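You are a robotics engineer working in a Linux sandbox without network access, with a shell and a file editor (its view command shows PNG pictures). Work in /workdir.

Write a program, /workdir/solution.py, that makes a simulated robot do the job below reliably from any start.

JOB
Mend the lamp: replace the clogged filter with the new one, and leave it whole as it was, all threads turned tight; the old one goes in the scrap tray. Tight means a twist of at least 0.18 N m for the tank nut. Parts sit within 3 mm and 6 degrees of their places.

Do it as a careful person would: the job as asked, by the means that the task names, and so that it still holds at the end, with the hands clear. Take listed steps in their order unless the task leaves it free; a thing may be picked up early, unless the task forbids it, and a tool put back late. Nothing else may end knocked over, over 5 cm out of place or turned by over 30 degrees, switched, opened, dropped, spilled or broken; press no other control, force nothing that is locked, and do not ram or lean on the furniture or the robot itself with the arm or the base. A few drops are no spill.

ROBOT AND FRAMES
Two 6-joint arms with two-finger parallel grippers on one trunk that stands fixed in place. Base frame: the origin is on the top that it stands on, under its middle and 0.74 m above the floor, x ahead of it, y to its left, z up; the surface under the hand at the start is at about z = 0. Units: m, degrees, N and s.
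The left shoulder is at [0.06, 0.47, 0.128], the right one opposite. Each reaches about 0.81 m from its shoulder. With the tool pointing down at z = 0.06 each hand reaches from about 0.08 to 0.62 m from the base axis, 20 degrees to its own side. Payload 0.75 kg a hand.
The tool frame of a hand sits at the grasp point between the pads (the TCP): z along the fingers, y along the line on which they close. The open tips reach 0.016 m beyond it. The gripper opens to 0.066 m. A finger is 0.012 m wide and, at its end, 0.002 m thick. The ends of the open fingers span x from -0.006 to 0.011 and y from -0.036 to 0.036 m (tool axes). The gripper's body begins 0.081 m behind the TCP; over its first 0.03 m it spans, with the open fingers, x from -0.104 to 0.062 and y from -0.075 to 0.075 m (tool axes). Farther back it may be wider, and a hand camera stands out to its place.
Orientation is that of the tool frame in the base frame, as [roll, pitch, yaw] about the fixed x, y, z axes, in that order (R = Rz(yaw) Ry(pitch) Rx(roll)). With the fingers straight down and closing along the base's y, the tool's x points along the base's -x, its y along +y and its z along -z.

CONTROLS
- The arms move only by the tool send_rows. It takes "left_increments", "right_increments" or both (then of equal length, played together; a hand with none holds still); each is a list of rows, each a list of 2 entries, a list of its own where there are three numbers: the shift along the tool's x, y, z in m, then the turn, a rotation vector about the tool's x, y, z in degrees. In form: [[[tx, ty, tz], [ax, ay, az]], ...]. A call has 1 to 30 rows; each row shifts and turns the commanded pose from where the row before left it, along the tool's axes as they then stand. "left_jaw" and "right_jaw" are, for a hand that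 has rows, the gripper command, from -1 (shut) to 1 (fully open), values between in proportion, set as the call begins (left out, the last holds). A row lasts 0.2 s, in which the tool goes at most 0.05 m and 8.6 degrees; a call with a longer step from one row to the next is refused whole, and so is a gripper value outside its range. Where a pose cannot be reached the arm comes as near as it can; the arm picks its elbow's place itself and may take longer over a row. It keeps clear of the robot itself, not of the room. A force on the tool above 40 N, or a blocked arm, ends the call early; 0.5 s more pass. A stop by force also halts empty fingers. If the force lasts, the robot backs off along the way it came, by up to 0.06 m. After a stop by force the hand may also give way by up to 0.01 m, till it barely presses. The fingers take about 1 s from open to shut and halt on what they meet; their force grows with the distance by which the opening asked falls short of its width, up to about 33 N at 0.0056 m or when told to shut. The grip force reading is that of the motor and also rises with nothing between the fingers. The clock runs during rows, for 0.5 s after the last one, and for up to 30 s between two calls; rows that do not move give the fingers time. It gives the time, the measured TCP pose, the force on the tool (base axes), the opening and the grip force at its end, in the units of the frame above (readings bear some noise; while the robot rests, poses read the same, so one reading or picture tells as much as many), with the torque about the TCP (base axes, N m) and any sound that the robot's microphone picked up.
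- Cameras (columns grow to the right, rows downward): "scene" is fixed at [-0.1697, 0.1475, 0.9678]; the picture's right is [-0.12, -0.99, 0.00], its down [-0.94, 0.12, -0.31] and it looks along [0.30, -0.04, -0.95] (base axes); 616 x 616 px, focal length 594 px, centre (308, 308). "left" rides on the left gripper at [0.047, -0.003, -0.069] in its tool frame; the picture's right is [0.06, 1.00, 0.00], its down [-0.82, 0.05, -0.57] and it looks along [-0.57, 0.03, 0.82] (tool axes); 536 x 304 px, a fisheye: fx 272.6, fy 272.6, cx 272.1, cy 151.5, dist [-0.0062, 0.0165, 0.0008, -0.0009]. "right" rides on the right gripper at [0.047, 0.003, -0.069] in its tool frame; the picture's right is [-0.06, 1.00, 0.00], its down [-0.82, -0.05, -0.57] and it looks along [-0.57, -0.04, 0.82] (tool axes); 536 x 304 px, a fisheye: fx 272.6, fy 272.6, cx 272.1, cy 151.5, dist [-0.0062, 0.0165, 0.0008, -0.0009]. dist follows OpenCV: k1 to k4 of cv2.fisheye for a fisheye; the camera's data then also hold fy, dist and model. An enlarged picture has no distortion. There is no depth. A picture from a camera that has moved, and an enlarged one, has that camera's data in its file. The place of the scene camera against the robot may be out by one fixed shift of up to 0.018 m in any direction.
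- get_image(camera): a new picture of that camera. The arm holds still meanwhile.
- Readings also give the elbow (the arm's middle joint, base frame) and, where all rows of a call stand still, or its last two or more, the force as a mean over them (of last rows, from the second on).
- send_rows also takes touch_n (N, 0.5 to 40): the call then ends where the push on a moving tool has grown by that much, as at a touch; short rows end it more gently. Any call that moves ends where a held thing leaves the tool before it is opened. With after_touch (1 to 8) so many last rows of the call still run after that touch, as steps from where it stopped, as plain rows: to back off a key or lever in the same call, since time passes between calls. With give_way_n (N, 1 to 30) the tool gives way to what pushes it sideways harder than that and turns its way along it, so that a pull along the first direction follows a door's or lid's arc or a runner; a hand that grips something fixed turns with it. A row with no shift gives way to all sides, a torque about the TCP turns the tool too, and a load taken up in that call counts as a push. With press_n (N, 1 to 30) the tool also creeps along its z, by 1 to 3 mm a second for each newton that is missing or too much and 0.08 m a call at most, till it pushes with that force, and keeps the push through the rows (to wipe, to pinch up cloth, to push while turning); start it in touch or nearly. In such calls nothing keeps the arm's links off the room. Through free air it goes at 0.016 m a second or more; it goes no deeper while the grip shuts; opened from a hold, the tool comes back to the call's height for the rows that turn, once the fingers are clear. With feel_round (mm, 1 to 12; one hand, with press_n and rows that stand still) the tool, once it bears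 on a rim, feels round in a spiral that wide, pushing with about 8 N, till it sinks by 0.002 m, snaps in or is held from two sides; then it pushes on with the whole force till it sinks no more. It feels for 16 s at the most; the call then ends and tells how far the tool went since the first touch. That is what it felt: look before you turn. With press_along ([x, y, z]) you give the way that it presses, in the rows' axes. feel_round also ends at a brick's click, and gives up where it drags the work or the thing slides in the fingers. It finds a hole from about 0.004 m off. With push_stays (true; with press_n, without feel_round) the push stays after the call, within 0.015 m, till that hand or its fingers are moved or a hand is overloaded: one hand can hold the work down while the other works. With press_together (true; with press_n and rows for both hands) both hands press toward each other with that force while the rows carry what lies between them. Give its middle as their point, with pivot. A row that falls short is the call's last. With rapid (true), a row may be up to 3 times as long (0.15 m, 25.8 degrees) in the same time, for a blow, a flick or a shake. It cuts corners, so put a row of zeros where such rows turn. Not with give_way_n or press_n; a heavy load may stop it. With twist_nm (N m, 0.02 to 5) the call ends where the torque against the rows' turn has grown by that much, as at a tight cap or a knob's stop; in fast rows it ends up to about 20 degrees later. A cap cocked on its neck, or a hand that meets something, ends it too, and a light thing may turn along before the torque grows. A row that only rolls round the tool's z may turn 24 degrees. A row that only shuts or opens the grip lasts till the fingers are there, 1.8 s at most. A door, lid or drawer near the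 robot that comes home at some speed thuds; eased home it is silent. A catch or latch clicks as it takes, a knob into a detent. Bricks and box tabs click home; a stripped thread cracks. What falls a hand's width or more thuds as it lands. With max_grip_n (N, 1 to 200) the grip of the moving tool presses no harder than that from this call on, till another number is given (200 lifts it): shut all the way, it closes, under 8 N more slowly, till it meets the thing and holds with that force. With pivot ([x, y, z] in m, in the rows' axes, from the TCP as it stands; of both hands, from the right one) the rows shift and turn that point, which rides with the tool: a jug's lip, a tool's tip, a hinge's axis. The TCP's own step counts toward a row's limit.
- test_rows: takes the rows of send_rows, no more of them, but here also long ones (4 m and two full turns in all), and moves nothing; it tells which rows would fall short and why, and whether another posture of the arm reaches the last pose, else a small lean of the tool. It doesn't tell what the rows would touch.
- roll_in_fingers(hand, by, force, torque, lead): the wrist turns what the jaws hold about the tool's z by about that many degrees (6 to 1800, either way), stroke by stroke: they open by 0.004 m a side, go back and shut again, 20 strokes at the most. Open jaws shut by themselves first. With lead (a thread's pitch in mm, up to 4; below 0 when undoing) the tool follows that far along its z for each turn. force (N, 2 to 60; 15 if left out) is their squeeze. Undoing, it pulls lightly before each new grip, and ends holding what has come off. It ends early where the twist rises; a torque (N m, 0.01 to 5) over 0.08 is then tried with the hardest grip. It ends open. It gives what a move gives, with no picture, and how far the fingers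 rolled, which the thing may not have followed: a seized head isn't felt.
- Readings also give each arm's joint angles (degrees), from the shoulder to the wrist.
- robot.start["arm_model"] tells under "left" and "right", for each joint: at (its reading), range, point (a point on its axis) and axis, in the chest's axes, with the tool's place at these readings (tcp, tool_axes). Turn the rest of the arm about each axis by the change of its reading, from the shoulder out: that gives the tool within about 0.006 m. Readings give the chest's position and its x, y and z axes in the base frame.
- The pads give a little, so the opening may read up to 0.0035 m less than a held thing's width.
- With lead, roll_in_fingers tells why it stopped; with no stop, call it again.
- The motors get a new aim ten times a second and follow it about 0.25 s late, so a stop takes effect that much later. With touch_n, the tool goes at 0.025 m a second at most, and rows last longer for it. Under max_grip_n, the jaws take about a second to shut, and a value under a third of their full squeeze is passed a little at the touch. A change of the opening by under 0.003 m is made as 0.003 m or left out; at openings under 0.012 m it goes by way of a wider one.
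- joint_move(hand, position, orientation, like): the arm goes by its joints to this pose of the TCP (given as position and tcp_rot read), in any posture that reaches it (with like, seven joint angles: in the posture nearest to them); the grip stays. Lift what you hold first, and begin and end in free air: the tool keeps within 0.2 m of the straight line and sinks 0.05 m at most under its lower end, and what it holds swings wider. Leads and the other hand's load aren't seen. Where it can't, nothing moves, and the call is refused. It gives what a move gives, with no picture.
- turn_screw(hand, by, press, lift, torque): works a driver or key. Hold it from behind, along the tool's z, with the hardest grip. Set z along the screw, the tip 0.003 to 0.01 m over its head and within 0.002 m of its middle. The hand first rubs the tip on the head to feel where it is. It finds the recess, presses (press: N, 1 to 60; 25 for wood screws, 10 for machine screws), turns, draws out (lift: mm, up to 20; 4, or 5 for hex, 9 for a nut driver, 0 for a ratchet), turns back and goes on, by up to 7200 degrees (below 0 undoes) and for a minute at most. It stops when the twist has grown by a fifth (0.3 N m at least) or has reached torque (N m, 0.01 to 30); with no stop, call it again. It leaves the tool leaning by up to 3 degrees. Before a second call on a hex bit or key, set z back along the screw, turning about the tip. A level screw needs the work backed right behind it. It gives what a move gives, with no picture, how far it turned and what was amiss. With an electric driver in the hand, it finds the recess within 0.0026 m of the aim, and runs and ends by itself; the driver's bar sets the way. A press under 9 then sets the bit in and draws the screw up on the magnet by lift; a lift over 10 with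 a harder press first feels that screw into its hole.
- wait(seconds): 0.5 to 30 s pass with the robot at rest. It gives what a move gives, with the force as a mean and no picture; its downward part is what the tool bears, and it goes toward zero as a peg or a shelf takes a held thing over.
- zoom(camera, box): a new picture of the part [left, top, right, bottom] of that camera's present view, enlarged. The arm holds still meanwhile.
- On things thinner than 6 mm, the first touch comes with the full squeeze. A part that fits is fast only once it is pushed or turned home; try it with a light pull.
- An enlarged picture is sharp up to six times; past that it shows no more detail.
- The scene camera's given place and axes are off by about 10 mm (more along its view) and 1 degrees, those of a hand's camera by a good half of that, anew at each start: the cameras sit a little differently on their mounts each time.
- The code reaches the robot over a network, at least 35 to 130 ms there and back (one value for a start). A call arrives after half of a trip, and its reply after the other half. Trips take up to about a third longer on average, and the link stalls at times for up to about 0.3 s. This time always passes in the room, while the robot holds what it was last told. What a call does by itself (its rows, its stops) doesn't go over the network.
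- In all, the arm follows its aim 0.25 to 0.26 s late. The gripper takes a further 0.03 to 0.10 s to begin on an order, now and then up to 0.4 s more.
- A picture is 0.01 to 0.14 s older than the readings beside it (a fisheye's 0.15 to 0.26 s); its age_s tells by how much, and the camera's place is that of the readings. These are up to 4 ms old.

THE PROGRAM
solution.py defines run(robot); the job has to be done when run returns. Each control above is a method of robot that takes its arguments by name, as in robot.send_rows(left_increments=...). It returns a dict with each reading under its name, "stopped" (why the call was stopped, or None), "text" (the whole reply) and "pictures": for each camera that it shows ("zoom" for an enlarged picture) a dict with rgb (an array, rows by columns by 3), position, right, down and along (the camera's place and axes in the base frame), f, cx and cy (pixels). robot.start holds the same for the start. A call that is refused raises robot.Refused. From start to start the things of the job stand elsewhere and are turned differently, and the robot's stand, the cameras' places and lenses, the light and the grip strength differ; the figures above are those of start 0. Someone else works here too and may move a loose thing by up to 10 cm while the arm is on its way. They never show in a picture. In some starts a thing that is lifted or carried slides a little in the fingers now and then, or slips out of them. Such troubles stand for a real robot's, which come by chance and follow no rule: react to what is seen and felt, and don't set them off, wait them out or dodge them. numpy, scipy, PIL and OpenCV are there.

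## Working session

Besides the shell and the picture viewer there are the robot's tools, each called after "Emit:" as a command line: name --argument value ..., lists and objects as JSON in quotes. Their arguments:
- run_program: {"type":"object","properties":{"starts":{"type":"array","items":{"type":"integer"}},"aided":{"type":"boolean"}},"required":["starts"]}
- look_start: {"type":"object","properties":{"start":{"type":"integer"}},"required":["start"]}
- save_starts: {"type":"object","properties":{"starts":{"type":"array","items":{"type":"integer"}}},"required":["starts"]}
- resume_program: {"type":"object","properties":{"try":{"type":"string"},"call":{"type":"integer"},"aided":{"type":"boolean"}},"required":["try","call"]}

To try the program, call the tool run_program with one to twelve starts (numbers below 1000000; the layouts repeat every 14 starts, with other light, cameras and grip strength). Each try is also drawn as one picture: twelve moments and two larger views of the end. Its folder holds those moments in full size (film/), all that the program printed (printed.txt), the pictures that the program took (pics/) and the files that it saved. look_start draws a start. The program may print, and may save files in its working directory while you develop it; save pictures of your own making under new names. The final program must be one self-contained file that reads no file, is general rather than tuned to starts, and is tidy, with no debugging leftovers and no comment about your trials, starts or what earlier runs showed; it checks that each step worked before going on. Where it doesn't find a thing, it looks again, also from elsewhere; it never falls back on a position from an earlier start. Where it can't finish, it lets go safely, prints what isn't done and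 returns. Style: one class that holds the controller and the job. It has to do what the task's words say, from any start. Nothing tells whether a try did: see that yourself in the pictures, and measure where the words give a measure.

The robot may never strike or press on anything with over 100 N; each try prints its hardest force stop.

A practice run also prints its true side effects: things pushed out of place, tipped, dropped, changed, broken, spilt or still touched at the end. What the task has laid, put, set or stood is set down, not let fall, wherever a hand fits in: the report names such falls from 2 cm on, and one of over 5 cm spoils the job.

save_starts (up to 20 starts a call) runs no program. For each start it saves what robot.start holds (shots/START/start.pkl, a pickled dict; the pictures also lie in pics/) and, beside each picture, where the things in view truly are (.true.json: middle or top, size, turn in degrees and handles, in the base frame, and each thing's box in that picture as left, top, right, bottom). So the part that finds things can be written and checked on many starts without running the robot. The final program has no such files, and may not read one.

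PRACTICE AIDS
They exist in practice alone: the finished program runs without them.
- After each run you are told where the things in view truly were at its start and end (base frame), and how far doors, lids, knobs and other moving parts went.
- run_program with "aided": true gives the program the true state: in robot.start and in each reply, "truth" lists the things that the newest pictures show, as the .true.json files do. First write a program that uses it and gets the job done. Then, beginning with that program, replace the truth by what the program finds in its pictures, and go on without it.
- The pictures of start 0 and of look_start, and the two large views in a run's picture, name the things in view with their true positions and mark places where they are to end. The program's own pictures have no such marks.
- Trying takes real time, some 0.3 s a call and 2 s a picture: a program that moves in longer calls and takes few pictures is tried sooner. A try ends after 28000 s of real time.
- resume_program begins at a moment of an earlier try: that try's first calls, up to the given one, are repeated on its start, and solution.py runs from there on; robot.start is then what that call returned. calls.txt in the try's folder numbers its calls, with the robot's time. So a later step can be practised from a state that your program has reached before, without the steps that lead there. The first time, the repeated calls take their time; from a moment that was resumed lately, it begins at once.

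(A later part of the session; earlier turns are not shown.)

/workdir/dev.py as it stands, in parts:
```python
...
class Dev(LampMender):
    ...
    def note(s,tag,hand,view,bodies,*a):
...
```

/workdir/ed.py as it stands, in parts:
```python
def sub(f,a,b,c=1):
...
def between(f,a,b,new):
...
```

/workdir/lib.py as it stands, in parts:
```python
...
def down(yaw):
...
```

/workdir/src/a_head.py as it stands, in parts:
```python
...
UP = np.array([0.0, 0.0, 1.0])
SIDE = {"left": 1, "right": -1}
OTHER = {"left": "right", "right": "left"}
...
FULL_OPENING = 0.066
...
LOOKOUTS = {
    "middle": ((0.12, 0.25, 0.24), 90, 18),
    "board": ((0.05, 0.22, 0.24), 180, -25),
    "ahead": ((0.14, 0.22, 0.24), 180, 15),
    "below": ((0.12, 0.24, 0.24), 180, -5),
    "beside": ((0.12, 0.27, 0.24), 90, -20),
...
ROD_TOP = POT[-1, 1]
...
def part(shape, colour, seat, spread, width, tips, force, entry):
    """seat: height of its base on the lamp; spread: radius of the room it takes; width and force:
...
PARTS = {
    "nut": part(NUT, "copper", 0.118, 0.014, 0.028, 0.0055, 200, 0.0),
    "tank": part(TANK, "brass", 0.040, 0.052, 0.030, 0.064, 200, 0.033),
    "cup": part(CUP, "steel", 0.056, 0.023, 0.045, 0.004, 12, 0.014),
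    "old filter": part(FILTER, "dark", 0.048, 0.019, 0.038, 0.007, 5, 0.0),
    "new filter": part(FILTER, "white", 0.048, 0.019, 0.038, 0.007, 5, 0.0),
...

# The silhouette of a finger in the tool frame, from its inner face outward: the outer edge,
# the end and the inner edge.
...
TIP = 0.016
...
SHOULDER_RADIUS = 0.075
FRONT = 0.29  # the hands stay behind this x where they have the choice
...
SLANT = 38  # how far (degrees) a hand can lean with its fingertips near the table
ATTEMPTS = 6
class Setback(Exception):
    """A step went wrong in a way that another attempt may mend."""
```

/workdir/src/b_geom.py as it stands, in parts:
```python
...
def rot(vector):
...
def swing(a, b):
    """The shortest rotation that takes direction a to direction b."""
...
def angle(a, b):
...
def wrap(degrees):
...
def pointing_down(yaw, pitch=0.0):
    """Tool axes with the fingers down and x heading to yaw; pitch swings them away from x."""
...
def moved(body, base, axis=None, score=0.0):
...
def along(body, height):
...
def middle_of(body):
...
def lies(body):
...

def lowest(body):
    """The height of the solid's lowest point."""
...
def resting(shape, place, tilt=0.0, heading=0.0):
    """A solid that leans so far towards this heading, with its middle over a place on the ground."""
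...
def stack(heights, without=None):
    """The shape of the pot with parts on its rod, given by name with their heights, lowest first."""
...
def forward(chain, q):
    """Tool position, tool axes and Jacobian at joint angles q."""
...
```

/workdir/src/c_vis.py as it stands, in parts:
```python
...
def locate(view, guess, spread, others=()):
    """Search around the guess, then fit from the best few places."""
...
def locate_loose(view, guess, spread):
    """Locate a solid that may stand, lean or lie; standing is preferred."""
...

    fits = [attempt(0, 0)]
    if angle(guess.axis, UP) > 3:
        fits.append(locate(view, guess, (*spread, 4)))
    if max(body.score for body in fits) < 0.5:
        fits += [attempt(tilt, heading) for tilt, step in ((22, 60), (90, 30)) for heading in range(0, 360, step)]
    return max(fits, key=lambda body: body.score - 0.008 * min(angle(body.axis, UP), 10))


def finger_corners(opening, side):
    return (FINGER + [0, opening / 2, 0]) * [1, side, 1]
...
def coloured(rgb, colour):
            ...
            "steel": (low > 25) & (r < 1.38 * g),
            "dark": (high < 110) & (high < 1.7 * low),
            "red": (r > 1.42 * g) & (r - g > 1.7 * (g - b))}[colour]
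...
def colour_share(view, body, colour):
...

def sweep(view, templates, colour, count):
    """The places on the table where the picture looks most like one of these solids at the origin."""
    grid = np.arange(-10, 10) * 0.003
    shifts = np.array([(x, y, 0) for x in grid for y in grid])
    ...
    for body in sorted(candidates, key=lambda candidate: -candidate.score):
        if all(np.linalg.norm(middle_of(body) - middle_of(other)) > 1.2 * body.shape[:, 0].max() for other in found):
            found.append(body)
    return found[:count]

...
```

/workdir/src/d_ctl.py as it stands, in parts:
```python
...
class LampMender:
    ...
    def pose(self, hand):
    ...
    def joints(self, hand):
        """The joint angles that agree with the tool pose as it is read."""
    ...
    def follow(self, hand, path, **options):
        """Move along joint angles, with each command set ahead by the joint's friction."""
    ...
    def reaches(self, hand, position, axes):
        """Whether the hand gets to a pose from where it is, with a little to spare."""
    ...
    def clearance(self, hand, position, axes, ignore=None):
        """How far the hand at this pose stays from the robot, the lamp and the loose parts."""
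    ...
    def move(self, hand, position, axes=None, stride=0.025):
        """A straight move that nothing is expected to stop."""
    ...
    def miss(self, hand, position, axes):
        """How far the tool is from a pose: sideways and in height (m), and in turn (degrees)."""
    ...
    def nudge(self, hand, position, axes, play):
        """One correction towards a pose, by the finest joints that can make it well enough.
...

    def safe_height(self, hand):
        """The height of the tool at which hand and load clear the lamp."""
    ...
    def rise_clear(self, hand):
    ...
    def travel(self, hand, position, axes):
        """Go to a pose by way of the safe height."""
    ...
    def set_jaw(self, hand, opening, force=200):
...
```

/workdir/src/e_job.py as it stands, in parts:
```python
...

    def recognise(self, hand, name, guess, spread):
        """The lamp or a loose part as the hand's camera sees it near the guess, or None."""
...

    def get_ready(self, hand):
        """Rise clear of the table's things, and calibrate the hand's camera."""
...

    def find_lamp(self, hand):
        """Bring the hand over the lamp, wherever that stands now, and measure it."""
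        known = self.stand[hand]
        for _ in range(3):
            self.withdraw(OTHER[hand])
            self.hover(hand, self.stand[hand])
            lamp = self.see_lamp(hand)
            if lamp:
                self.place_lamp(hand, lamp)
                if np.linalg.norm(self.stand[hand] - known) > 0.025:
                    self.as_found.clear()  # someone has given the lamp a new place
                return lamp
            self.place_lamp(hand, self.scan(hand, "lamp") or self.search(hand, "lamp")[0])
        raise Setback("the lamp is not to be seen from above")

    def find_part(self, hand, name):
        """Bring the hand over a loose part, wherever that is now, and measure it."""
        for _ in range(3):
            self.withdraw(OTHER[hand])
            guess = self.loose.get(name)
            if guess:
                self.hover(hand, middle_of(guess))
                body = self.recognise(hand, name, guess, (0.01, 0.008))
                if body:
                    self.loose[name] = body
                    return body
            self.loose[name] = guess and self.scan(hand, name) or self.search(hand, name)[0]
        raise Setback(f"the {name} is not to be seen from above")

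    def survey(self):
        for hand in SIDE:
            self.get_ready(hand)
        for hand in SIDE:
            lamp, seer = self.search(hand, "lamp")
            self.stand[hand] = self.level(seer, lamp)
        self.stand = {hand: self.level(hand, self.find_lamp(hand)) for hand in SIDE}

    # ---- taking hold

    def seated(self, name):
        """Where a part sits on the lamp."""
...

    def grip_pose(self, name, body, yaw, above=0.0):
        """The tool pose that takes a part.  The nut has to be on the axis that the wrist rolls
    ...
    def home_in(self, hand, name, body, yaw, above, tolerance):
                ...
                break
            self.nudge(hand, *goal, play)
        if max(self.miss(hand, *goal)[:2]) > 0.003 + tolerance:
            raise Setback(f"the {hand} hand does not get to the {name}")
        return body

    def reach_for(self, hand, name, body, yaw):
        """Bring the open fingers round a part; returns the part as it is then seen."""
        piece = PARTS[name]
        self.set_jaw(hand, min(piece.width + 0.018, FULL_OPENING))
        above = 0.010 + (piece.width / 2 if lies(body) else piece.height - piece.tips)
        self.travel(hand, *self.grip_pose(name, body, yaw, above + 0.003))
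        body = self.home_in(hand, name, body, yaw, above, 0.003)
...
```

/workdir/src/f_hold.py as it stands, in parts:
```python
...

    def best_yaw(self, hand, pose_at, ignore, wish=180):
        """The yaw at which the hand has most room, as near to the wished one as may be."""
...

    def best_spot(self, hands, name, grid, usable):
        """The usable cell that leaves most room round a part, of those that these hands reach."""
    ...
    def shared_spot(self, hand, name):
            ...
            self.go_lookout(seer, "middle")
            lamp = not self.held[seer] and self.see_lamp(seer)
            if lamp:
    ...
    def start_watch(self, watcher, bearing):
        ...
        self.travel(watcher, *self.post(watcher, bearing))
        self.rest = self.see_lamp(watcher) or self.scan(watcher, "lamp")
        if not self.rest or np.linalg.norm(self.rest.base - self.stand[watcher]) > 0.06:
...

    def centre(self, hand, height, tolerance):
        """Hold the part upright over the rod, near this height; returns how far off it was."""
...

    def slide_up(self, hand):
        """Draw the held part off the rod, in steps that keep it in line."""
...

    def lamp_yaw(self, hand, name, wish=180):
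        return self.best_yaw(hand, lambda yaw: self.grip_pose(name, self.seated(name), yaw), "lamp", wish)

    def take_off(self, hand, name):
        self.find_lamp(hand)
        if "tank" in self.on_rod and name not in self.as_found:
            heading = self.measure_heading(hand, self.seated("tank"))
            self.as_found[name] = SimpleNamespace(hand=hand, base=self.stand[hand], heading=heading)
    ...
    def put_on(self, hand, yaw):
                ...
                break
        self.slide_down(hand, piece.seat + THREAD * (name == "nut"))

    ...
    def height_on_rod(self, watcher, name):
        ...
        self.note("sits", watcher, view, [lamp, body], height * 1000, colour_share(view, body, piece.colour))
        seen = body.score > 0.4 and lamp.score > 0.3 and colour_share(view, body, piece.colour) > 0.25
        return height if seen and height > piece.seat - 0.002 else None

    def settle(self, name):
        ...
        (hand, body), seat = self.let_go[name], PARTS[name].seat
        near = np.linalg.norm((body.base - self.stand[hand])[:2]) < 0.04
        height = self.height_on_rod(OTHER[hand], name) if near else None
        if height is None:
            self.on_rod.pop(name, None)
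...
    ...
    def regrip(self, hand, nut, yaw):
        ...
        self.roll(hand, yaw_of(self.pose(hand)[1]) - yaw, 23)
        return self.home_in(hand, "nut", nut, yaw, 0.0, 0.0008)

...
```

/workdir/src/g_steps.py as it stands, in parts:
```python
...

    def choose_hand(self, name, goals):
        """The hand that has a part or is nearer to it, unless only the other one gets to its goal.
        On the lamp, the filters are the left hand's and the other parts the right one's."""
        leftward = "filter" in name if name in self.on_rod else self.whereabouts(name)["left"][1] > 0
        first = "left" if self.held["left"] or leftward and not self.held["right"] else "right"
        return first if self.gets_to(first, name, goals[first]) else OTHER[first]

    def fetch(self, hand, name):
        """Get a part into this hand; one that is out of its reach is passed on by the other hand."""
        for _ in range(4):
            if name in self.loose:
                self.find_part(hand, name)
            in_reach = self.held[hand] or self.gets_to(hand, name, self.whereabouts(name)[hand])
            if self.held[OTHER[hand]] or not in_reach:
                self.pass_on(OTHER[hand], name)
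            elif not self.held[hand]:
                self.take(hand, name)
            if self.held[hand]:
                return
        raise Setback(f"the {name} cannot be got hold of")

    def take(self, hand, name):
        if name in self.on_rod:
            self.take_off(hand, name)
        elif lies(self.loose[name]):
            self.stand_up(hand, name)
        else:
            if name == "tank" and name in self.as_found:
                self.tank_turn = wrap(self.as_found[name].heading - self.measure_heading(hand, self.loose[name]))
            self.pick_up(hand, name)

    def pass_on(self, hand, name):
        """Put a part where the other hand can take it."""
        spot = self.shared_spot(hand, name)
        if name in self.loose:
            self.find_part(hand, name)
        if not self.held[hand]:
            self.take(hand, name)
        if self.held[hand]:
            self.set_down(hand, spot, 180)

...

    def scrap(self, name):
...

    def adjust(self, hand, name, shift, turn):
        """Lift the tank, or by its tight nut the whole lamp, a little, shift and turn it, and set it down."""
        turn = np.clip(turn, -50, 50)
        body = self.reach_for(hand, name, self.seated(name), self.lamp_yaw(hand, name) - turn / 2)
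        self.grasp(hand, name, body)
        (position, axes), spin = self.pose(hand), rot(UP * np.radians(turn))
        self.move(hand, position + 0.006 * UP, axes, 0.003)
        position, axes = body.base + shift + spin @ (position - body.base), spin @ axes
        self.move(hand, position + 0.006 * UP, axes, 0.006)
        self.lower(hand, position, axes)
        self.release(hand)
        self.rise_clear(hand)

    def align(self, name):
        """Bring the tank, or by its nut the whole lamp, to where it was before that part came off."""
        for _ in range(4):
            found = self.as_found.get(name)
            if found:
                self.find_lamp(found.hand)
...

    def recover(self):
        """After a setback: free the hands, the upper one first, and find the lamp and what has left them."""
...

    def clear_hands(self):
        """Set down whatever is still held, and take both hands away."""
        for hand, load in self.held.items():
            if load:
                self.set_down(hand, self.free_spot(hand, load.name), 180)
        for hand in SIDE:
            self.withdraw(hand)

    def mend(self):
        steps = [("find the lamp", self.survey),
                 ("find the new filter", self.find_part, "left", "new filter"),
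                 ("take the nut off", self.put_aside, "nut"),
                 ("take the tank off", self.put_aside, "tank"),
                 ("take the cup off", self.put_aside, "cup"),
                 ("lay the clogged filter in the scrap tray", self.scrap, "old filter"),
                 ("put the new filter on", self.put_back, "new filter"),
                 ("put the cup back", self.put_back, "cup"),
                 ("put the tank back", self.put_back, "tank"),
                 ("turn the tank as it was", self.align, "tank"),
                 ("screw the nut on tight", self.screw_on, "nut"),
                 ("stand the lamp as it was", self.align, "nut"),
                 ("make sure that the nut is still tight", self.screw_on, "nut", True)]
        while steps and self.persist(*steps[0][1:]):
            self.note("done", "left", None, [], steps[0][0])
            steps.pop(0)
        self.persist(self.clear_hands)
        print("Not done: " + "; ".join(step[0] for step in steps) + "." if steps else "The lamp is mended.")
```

```bash
cd /workdir && cat > e1.py <<'EOF'
from ed import *
# ---- geometry / vision
sub('b_geom.py','''def lowest(body):''','''def flipped(body):
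    return moved(body, along(body, body.shape[-1, 1]), -body.axis, body.score)


def lowest(body):''')
between('c_vis.py','    fits = [attempt(0, 0)]','def finger_corners','''    fits = [attempt(0, 0)]
    if angle(guess.axis, UP) > 3:
        fits.append(locate(view, guess, (*spread, 10 if lies(guess) else 4)))
    if max(body.score for body in fits) < 0.5:
        fits += [attempt(tilt, heading) for tilt, step in ((22, 60), (90, 30)) for heading in range(0, 360, step)]
    return max(fits, key=lambda body: body.score - 0.008 * min(angle(body.axis, UP), 10))


''')
sub('c_vis.py','"dark": (high < 110) & (high < 1.7 * low),','"dark": (high < 110) & (r < 1.5 * g) & (high < 2.2 * low),')
# ---- motion
sub('d_ctl.py','''    def safe_height(''','''    def sink(self, hand, depth, **options):
        """Lower the tool by the shoulder alone, which at the rod's height does not lead it astray."""
        q = self.joints(hand)
        step = np.eye(6)[1] * -depth / forward(self.chain[hand], q)[2][2, 1]
        self.follow(hand, list(np.linspace(q, q + step, int(depth / 0.003) + 3)), **options)

    def safe_height(''')
# ---- finding
between('e_job.py','    def recognise(','    def get_ready','''    def plausible(self, body):
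        """Whether a thing can be there: on the table, and not in the robot's stand or behind the front."""
        middle = middle_of(body)
        feet = [(np.zeros(3), 0.06)] + [(chain.points[0], SHOULDER_RADIUS + 0.02) for chain in self.chain.values()]
        return (abs(lowest(body)) < 0.05 and (middle[0] < FRONT + 0.02 or middle[1] > 0.08)
                and all(np.linalg.norm((middle - foot)[:2]) > radius for foot, radius in feet))

    def recognise(self, hand, name, guess, spread):
        """The lamp or a loose part as the hand's camera sees it near the guess, or None.  The
        colour has to agree, unless the thing clearly stands there."""
        view = self.look_at(hand, [guess], 2 * spread[0] + 0.006)
        if name in PARTS:
            body = locate_loose(view, guess, spread)
        else:
            body = locate(view, guess, (*spread, 4))
            body = max(body, locate(view, moved(guess, body.base), (*spread, 4)), key=lambda found: found.score)
        self.note("recognise", hand, view, [body], name, colour_share(view, body, self.colour(name)))
        fits = body.score > (0.35 if name in ("lamp", "tank") else 0.42) and self.plausible(body)
        clearly = body.score > 0.6 and not lies(body)
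        return body if fits and (clearly or colour_share(view, body, self.colour(name)) > 0.3) else None

    def colour(self, name):
        return PARTS[name].colour if name in PARTS else "brass"

    def scan(self, hand, name):
        """What looks like the lamp or a loose part in all that the hand's camera shows, the best first."""
        shape = PARTS[name].shape if name in PARTS else stack(self.on_rod)
        taken = [middle_of(body) for other, body in self.loose.items() if other != name]
        attitudes = [[(0, 0)]]
        if name in PARTS:
            taken.append(self.stand[hand])
            attitudes.append([(90, heading) for heading in range(0, 360 if name == "tank" else 180, 20)])
        view, found = self.snap(hand), []
        for group in attitudes:
            templates = [resting(shape, np.zeros(3), *attitude) for attitude in group]
            for guess in sweep(view, templates, self.colour(name), 4, self.plausible):
                if all(np.linalg.norm((middle_of(guess) - place)[:2]) > 0.03 for place in taken):
                    body = self.recognise(hand, name, guess, (0.006, 0.015))
                    if body and body.score > 0.5 and not lies(body):
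                        return [body]
                    found += [body] if body else []
        return sorted(found, key=lambda body: -body.score)

    def search(self, first_hand, name):
        """Yield the sightings of a thing from one lookout after the other, each with the hand that saw it."""
        for lookout in sorted(LOOKOUTS, key=lambda other: other != ("board" if name in PARTS else "middle")):
            for hand in (first_hand, OTHER[first_hand]):
                self.withdraw(OTHER[hand])
                self.go_lookout(hand, lookout)
                for body in self.scan(hand, name):
                    yield body, hand

''')
between('c_vis.py','def sweep(','    grid = np.arange(-10, 10)','''def sweep(view, templates, colour, count, allowed):
    """The allowed places on the table that look most like one of these solids, given at the origin."""
''')
sub('c_vis.py','''        if all(np.linalg.norm(middle_of(body) - middle_of(other)) > 1.2 * body.shape[:, 0].max() for other in found):
            found.append(body)
    return found[:count]''','''        gaps = [np.linalg.norm(middle_of(body) - middle_of(other)) for other in found]
        if len(found) < count and min(gaps, default=1) > 1.2 * body.shape[:, 0].max() and allowed(body):
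            found.append(body)
    return found''')
between('e_job.py','    def find_lamp(','    # ---- taking hold','''    def find_lamp(self, hand):
        """Bring the hand over the lamp, wherever that stands now, and measure it."""
        known, sightings = self.stand[hand], self.search(hand, "lamp")
        while True:
            self.withdraw(OTHER[hand])
            self.hover(hand, self.stand[hand])
            lamp = self.see_lamp(hand)
            if lamp:
                self.place_lamp(hand, lamp)
                if np.linalg.norm(self.stand[hand] - known) > 0.025:
                    self.as_found.clear()  # someone has given the lamp a new place
                return lamp
            self.place_lamp(hand, self.next_lamp(sightings)[0])

    def next_lamp(self, sightings):
        for sighting in sightings:
            return sighting
        raise Setback("the lamp is not to be seen")

    def guesses(self, hand, name):
        """Yield where a loose part may be: at its known place, in sight from there, or elsewhere."""
        if name in self.loose:
            yield self.loose[name]
            yield from self.scan(hand, name)
        for body, _ in self.search(hand, name):
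            yield body

    def inspect(self, hand, name, guess):
        self.withdraw(OTHER[hand])
        self.hover(hand, middle_of(guess))
        body = self.recognise(hand, name, guess, (0.01, 0.008))
        return body if body and -0.012 < lowest(body) - self.stand[hand][2] < 0.025 else None

    def find_part(self, hand, name):
        """Bring the hand over a loose part, wherever that is now, and measure it.  Many things look
        a little like a lying part, so a faint one counts only where nothing better is found."""
        best = None
        for guess in self.guesses(hand, name):
            body = self.inspect(hand, name, guess)
            if body and (not lies(body) or body.score > 0.58):
                break
            if body and (not best or body.score > best.score):
                best = body
        else:
            body = best and self.inspect(hand, name, best)
        if not body:
            raise Setback(f"the {name} is not to be seen")
        self.loose[name] = body
        return body

    def survey(self):
        for hand in SIDE:
            self.get_ready(hand)
        for hand in SIDE:
            lamp, seer = self.next_lamp(self.search(hand, "lamp"))
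            self.stand[hand] = self.level(seer, lamp)
        self.stand = {hand: self.level(hand, self.find_lamp(hand)) for hand in SIDE}

''')
between('e_job.py','    def grip_pose(','','''    def grip_pose(self, name, body, yaw, slant=0.0, above=0.0):
        """The tool pose that takes a part.  The nut has to be on the axis that the wrist rolls
        about, and a lying part is taken from the side of its top, so that it can be stood up."""
        if lies(body):
            heading = np.degrees(np.arctan2(body.axis[1], body.axis[0]))
            facing = abs(wrap(heading - yaw)) < 90
            axes = pointing_down(heading, SLANT) if facing else pointing_down(heading + 180, -SLANT)
            return along(body, PARTS[name].height - 0.008) - axes[:, 2] * (TIP - 0.006 + above), axes
        axes = swing(UP, body.axis) @ pointing_down(yaw, slant)
        tips = along(body, PARTS[name].tips + 0.008 * np.sin(np.radians(abs(slant))))
        return tips - axes @ (0 if name == "nut" else 0.002, 0, TIP + above), axes

    def home_in(self, hand, name, body, yaw, slant=0.0, above=0.0):
        """Steer the open hand by its camera until it stands as asked; returns the part."""
        tolerance = 0.003 if above else 0.0008 if name in self.on_rod else 0.0012
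        play = max(tolerance, 0.0018)
        for _ in range(7):
            before, body = body, self.track(hand, name, body)
            if before.axis @ body.axis < 0 and name in REVERSIBLE:
                body = flipped(body)
            if body.score < 0.3 or angle(before.axis, body.axis) > 35:
                raise Setback(f"the {name} is not where it was")
            goal = self.grip_pose(name, body, yaw, slant, above)
            self.note("miss", hand, None, [], (goal[0] - self.pose(hand)[0]) * 1000, self.miss(hand, *goal)[2])
            if np.all(np.array(self.miss(hand, *goal)) < (tolerance, play, 1000 * play)):
                break
            self.nudge(hand, *goal, play)
        if max(self.miss(hand, *goal)[:2]) > 0.003 + tolerance:
            raise Setback(f"the {hand} hand does not get to the {name}")
        return body

    def reach_for(self, hand, name, body, yaw, slant=0.0):
        """Bring the open fingers round a part; returns the part as it is then seen."""
        piece = PARTS[name]
        self.set_jaw(hand, min(piece.width + 0.018, FULL_OPENING))
        above = 0.010 + (piece.width / 2 if lies(body) else piece.height - piece.tips)
        self.travel(hand, *self.grip_pose(name, body, yaw, slant, above + 0.003))
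        body = self.home_in(hand, name, body, yaw, slant, above)
        self.move(hand, *self.grip_pose(name, body, yaw, slant, 0.001), stride=0.012)
        return self.home_in(hand, name, body, yaw, slant)

''')
sub('a_head.py','''# The silhouette of a finger''','''REVERSIBLE = ("nut", "old filter", "new filter")  # these are the same either way up

# The silhouette of a finger''')
sub('a_head.py','''}

REVERSIBLE''','''}
REVERSIBLE''')
sub('f_hold.py','self.home_in(hand, "nut", nut, yaw, 0.0, 0.0008)','self.home_in(hand, "nut", nut, yaw)')
between('f_hold.py','    def best_yaw(','    def best_spot','''    def room_at(self, hand, pose, ignore):
        """How much room, up to what is plenty, the hand has at a pose; far below zero out of its reach."""
        return min(self.clearance(hand, *pose, ignore), 0.02) if self.reaches(hand, *pose) else -1

    # ---- on the table

    def best_grip(self, hand, name):
        """How to take a loose part (the part, yaw and slant): with room, and else as plainly as may be."""
        def merit(grip):
            _, yaw, slant = grip
            return self.room_at(hand, self.grip_pose(name, *grip), name) - abs(yaw - 180) * 2e-5 - abs(slant) * 7e-4
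        body = self.loose[name]
        bodies = [body, flipped(body)] if lies(body) and name in REVERSIBLE else [body]
        grips = [(body, yaw, 0) for body in bodies for yaw in range(90, 271, 15)]
        if lies(body) or merit(max(grips, key=merit)) < 0:
            grips += [(body, yaw, slant) for body in bodies for yaw in range(45, 316, 15) for slant in (-30, 30)]
        grip = max(grips, key=merit)
        if merit(grip) < -0.06:
            raise Setback(f"the {hand} hand has no room at the {name}")
        return grip

    def pick_up(self, hand, name, grip):
        self.grasp(hand, name, self.reach_for(hand, name, *grip))
        del self.loose[name]
        self.move(hand, self.pose(hand)[0] + 0.025 * UP)
        self.check_hold(hand)

''')
sub('f_hold.py','lamp = not self.held[seer] and self.see_lamp(seer)','lamp = self.see_lamp(seer)')
sub('f_hold.py','self.rest = self.see_lamp(watcher) or self.scan(watcher, "lamp")','self.rest = self.see_lamp(watcher) or next(iter(self.scan(watcher, "lamp")), None)')
between('f_hold.py','''        self.nudge(hand, *goal, play)
        self.carried(''','    def centre(','''        self.nudge(hand, *goal, play)
        self.reckon(hand, before)

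    def reckon(self, hand, before):
        """Take a move of the arm, as it is read, into the misfit."""
        after = self.in_hand(hand)
        self.carried(before, after)
        drift = 0.0003 + 0.04 * np.linalg.norm(after.base - before.base)
        self.doubt = self.doubt + np.diag([drift, drift, 3 * drift] + [np.radians(0.4)] * 2) ** 2

''')
sub('f_hold.py','''    def slide_up(''','''    def thread_on(self, hand):
        """Lower the centred part until the rod is in its bore."""
        mouth = ROD_TOP - PARTS[self.held[hand].name].entry
        for _ in range(3):
            before = self.in_hand(hand)
            self.sink(hand, self.misfit[2] - mouth + 0.003)
            self.reckon(hand, before)
            self.watch(hand, True)
            if self.misfit[2] < mouth - 0.0005:
                return

    def slide_up(''')
sub('f_hold.py','''        self.slide_down(hand, piece.seat''','''        self.thread_on(hand)
        self.slide_down(hand, piece.seat''')
between('f_hold.py','    def lamp_yaw(','    def take_off','''    def lamp_yaw(self, hand, name, wish=180):
        """The yaw at which the hand has most room at a part on the lamp, as near to the wished one as may be."""
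        def merit(yaw):
            return self.room_at(hand, self.grip_pose(name, self.seated(name), yaw), "lamp") - abs(yaw - wish) * 2e-5
        return max([*range(90, 271, 15), np.clip(wish, 90, 270)], key=merit)

''')
sub('f_hold.py','''        seen = body.score > 0.4 and lamp.score > 0.3 and colour_share(view, body, piece.colour) > 0.25
        return height if seen and height > piece.seat - 0.002 else None
''','''        seen = body.score > 0.55 or body.score > 0.35 and colour_share(view, body, piece.colour) > 0.25
        threaded = np.linalg.norm(body.base - along(lamp, height)) < 0.005 and height > piece.seat - 0.002
        return height if seen and threaded and lamp.score > 0.3 else None
''')
between('f_hold.py','        near = np.linalg.norm((body.base - self.stand[hand])','        if height is None:\n            self.on_rod.pop','''        height, watcher = None, OTHER[hand]
        if np.linalg.norm((body.base - self.stand[hand])[:2]) < 0.06:
            for bearing in self.bearings(watcher)[::-1]:
                self.start_watch(watcher, bearing)
                height = self.height_on_rod(watcher, name)
                if height:
                    break
''')
# ---- steps
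between('g_steps.py','    def choose_hand(','    def scrap','''    def choose_hand(self, name, goals):
        """The hand that is nearer to a part, unless only the other one gets to its goal.  On the
        lamp, the filters are the left hand's and the other parts the right one's."""
        leftward = "filter" in name if name in self.on_rod else middle_of(self.loose[name])[1] > 0
        first = "left" if leftward else "right"
        if self.gets_to(first, name, goals[first]) or not self.gets_to(OTHER[first], name, goals[OTHER[first]]):
            return first
        return OTHER[first]

    def fetch(self, hand, name):
        """Get a part squarely into this hand.  One that is out of its reach is passed on by the
        other hand, and one that lies or is hemmed in is first stood in the open."""
        for _ in range(4):
            if name in self.loose:
                self.find_part(hand, name)
            places = self.whereabouts(name)
            taker = hand if self.gets_to(hand, name, places[hand]) else self.choose_hand(name, places)
            if taker != hand:
                self.carry(taker, name, self.shared_spot(taker, name))
            elif name in self.loose and self.is_awkward(hand, name):
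                self.carry(hand, name, self.free_spot(hand, name))
            else:
                self.take(hand, name)
                return
        raise Setback(f"the {name} cannot be got hold of")

    def is_awkward(self, hand, name):
        body, _, slant = self.best_grip(hand, name)
        return lies(body) or slant != 0

    def take(self, hand, name):
        if name in self.on_rod:
            self.take_off(hand, name)
            return
        if name == "tank" and name in self.as_found and not lies(self.loose[name]):
            self.tank_turn = wrap(self.as_found[name].heading - self.measure_heading(hand, self.loose[name]))
        self.pick_up(hand, name, self.best_grip(hand, name))

    def carry(self, hand, name, spot):
        """Take a part and stand it on this spot."""
        self.spots[hand, name] = spot
        if name in self.loose:
            self.find_part(hand, name)
        self.take(hand, name)
        self.set_down(hand, spot, 180)

    def put_aside(self, name):
        hand = self.choose_hand(name, self.whereabouts(name))
        if name in self.loose:
            body = self.find_part(hand, name)
            if angle(body.axis, UP) < 8 and np.linalg.norm(body.base - self.stand[hand]) > 0.15:
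                return
            hand = self.choose_hand(name, self.whereabouts(name))
        self.carry(hand, name, self.free_spot(hand, name))

''')
between('g_steps.py','    def adjust(','    def align(','''    def adjust(self, hand, name, shift, turn):
        """Lift the tank, or by its tight nut the whole lamp, a little, shift and turn it, and set it down."""
        turn = np.clip(turn, -50, 50)
        body = self.reach_for(hand, name, self.seated(name), self.lamp_yaw(hand, name) - turn / 2)
        self.grasp(hand, name, body)
        (position, axes), spin = self.pose(hand), rot(UP * np.radians(turn))
        goal = body.base + shift + spin @ (position - self.in_hand(hand).base) + 0.005 * UP, spin @ axes
        self.move(hand, position + 0.006 * UP, axes, 0.003)
        for _ in range(5):
            self.nudge(hand, *goal, 0.002)
            if np.all(np.array(self.miss(hand, *goal)) < (0.0006, 0.003, 1.5)):
                break
        self.sink(hand, 0.014, touch_n=4)
        self.note("adjust", hand, None, [], (self.pose(hand)[0] - goal[0]) * 1000)
        self.release(hand)
        self.rise_clear(hand)

''')
between('g_steps.py','    def recover(','    def mend(','''    def clear_hands(self):
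        """Take both hands away, the upper one first, and set down what they carry."""
        for hand in sorted(SIDE, key=lambda side: -self.pose(side)[0][2]):
            self.command[hand] = self.joints(hand)
            if not self.held[hand] or self.held[hand].name in self.on_rod:
                self.held[hand] = None
                self.set_jaw(hand, FULL_OPENING)
            self.rise_clear(hand)
            self.withdraw(hand)
        for hand, load in self.held.items():
            if load:
                spot = self.spots.pop((hand, load.name), None)
                self.set_down(hand, self.free_spot(hand, load.name) if spot is None else spot, 180)
                self.withdraw(hand)

    def recover(self):
        """After a setback: free the hands, and find the lamp and what has slipped from them."""
        self.clear_hands()
        if self.lamp:
            self.find_lamp("left" if self.lamp.base[1] > 0 else "right")
        for name in list(self.let_go):
            self.settle(name)

    def persist(self, step, *arguments):
        """Try a step until it has worked; returns whether it has."""
        for attempt in range(ATTEMPTS):
            try:
                if attempt and step != self.clear_hands:
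                    self.recover()
                step(*arguments)
                return True
            except (Setback, ValueError, self.robot.Refused) as setback:
                print(f"Setback: {setback}.")
        return False

''')
EOF
python3 e1.py && sh build.sh && python3 lint.py; sed -n '/def settle/,/def stroke/p' src/f_hold.py; sed -n '/def scrap/,/def adjust/p' src/g_steps.py
```

```text
undefined set()
undefined attrs set()
unused set()
long []
    def settle(self, name):
        """Note where a part is that has left the fingers: on the rod, or else near where it fell."""
        (hand, body), seat = self.let_go[name], PARTS[name].seat
        height, watcher = None, OTHER[hand]
        if np.linalg.norm((body.base - self.stand[hand])[:2]) < 0.06:
            for bearing in self.bearings(watcher)[::-1]:
                self.start_watch(watcher, bearing)
                height = self.height_on_rod(watcher, name)
                if height:
                    break
        if height is None:
            self.on_rod.pop(name, None)
            self.loose[name] = solid(body.shape, np.r_[body.base[:2], self.stand[hand][2] + BOARD_TOP / 2])
        else:
            self.on_rod[name] = height if height > seat + 0.002 else seat
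        del self.let_go[name]

    # ---- the nut

    def stroke(self, hand, nut, degrees):
    def scrap(self, name):
        hand = self.choose_hand(name, dict.fromkeys(SIDE, (self.tray or self.find_tray("left")).middle))
        self.fetch(hand, name)
        tray = self.find_tray(hand)
        self.set_down(hand, tray.middle, np.degrees(np.arctan2(tray.long[1], tray.long[0])) % 180 + 90)
        tray = self.find_tray(hand)
        offset = middle_of(self.loose[name]) - tray.middle
        if np.any(np.abs([offset @ tray.long, offset @ np.cross(UP, tray.long)]) > TRAY_SIZE / 2 - 0.02):
            raise Setback(f"the {name} is not in the tray")

    def put_back(self, name):
        if self.on_rod.get(name) == PARTS[name].seat:
            return
        hand = self.choose_hand(name, self.stand)
        self.fetch(hand, name)
        wish = self.held[hand].yaw + self.tank_turn if name == "tank" else 180
        self.put_on(hand, self.lamp_yaw(hand, name, wish))
        self.let_go[name] = hand, self.in_hand(hand)
        self.release(hand)
        self.rise_clear(hand)
        self.settle(name)
        if self.on_rod.get(name) != PARTS[name].seat:
            raise Setback(f"the {name} does not sit on the lamp")

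    def adjust(self, hand, name, shift, turn):
```

```bash
cd /workdir && ls && wc -l mend.py dev.py solution.py src/*.py && cmp dev.py solution.py && python3 lint.py
```

```text
__pycache__
build.sh
clk.py
dev.py
dev_v1.py
devpart.py
e1.py
ed.py
lib.py
lint.py
m1.png
m2.png
m_cup.png
m_filt.png
m_nut.png
mend.py
mend_v1.py
mont.py
mot.py
pics
plot.py
runs
s_survey.py
shapes.py
shots
snap_ank_on.pkl
snap_bare.pkl
snap_cup_on.pkl
snap_free-20.pkl
snap_free-69.pkl
snap_nut-2.pkl
snap_nut-7.pkl
snap_off-20.pkl
snap_scrapped.pkl
snap_ter_on.pkl
solution.py
src
start0
t1.py
t2.py
t3.pkl
t3.py
t4.py
t5.py
t6.py
t7.py
t8.py
t9.py
t_main.py
vis.py
  1799 mend.py
  1901 dev.py
  1901 solution.py
    95 src/a_head.py
   150 src/b_geom.py
   353 src/c_vis.py
   302 src/d_ctl.py
   233 src/e_job.py
   483 src/f_hold.py
   198 src/g_steps.py
     3 src/z_run.py
  7418 total
undefined set()
undefined attrs set()
unused set()
long []
```

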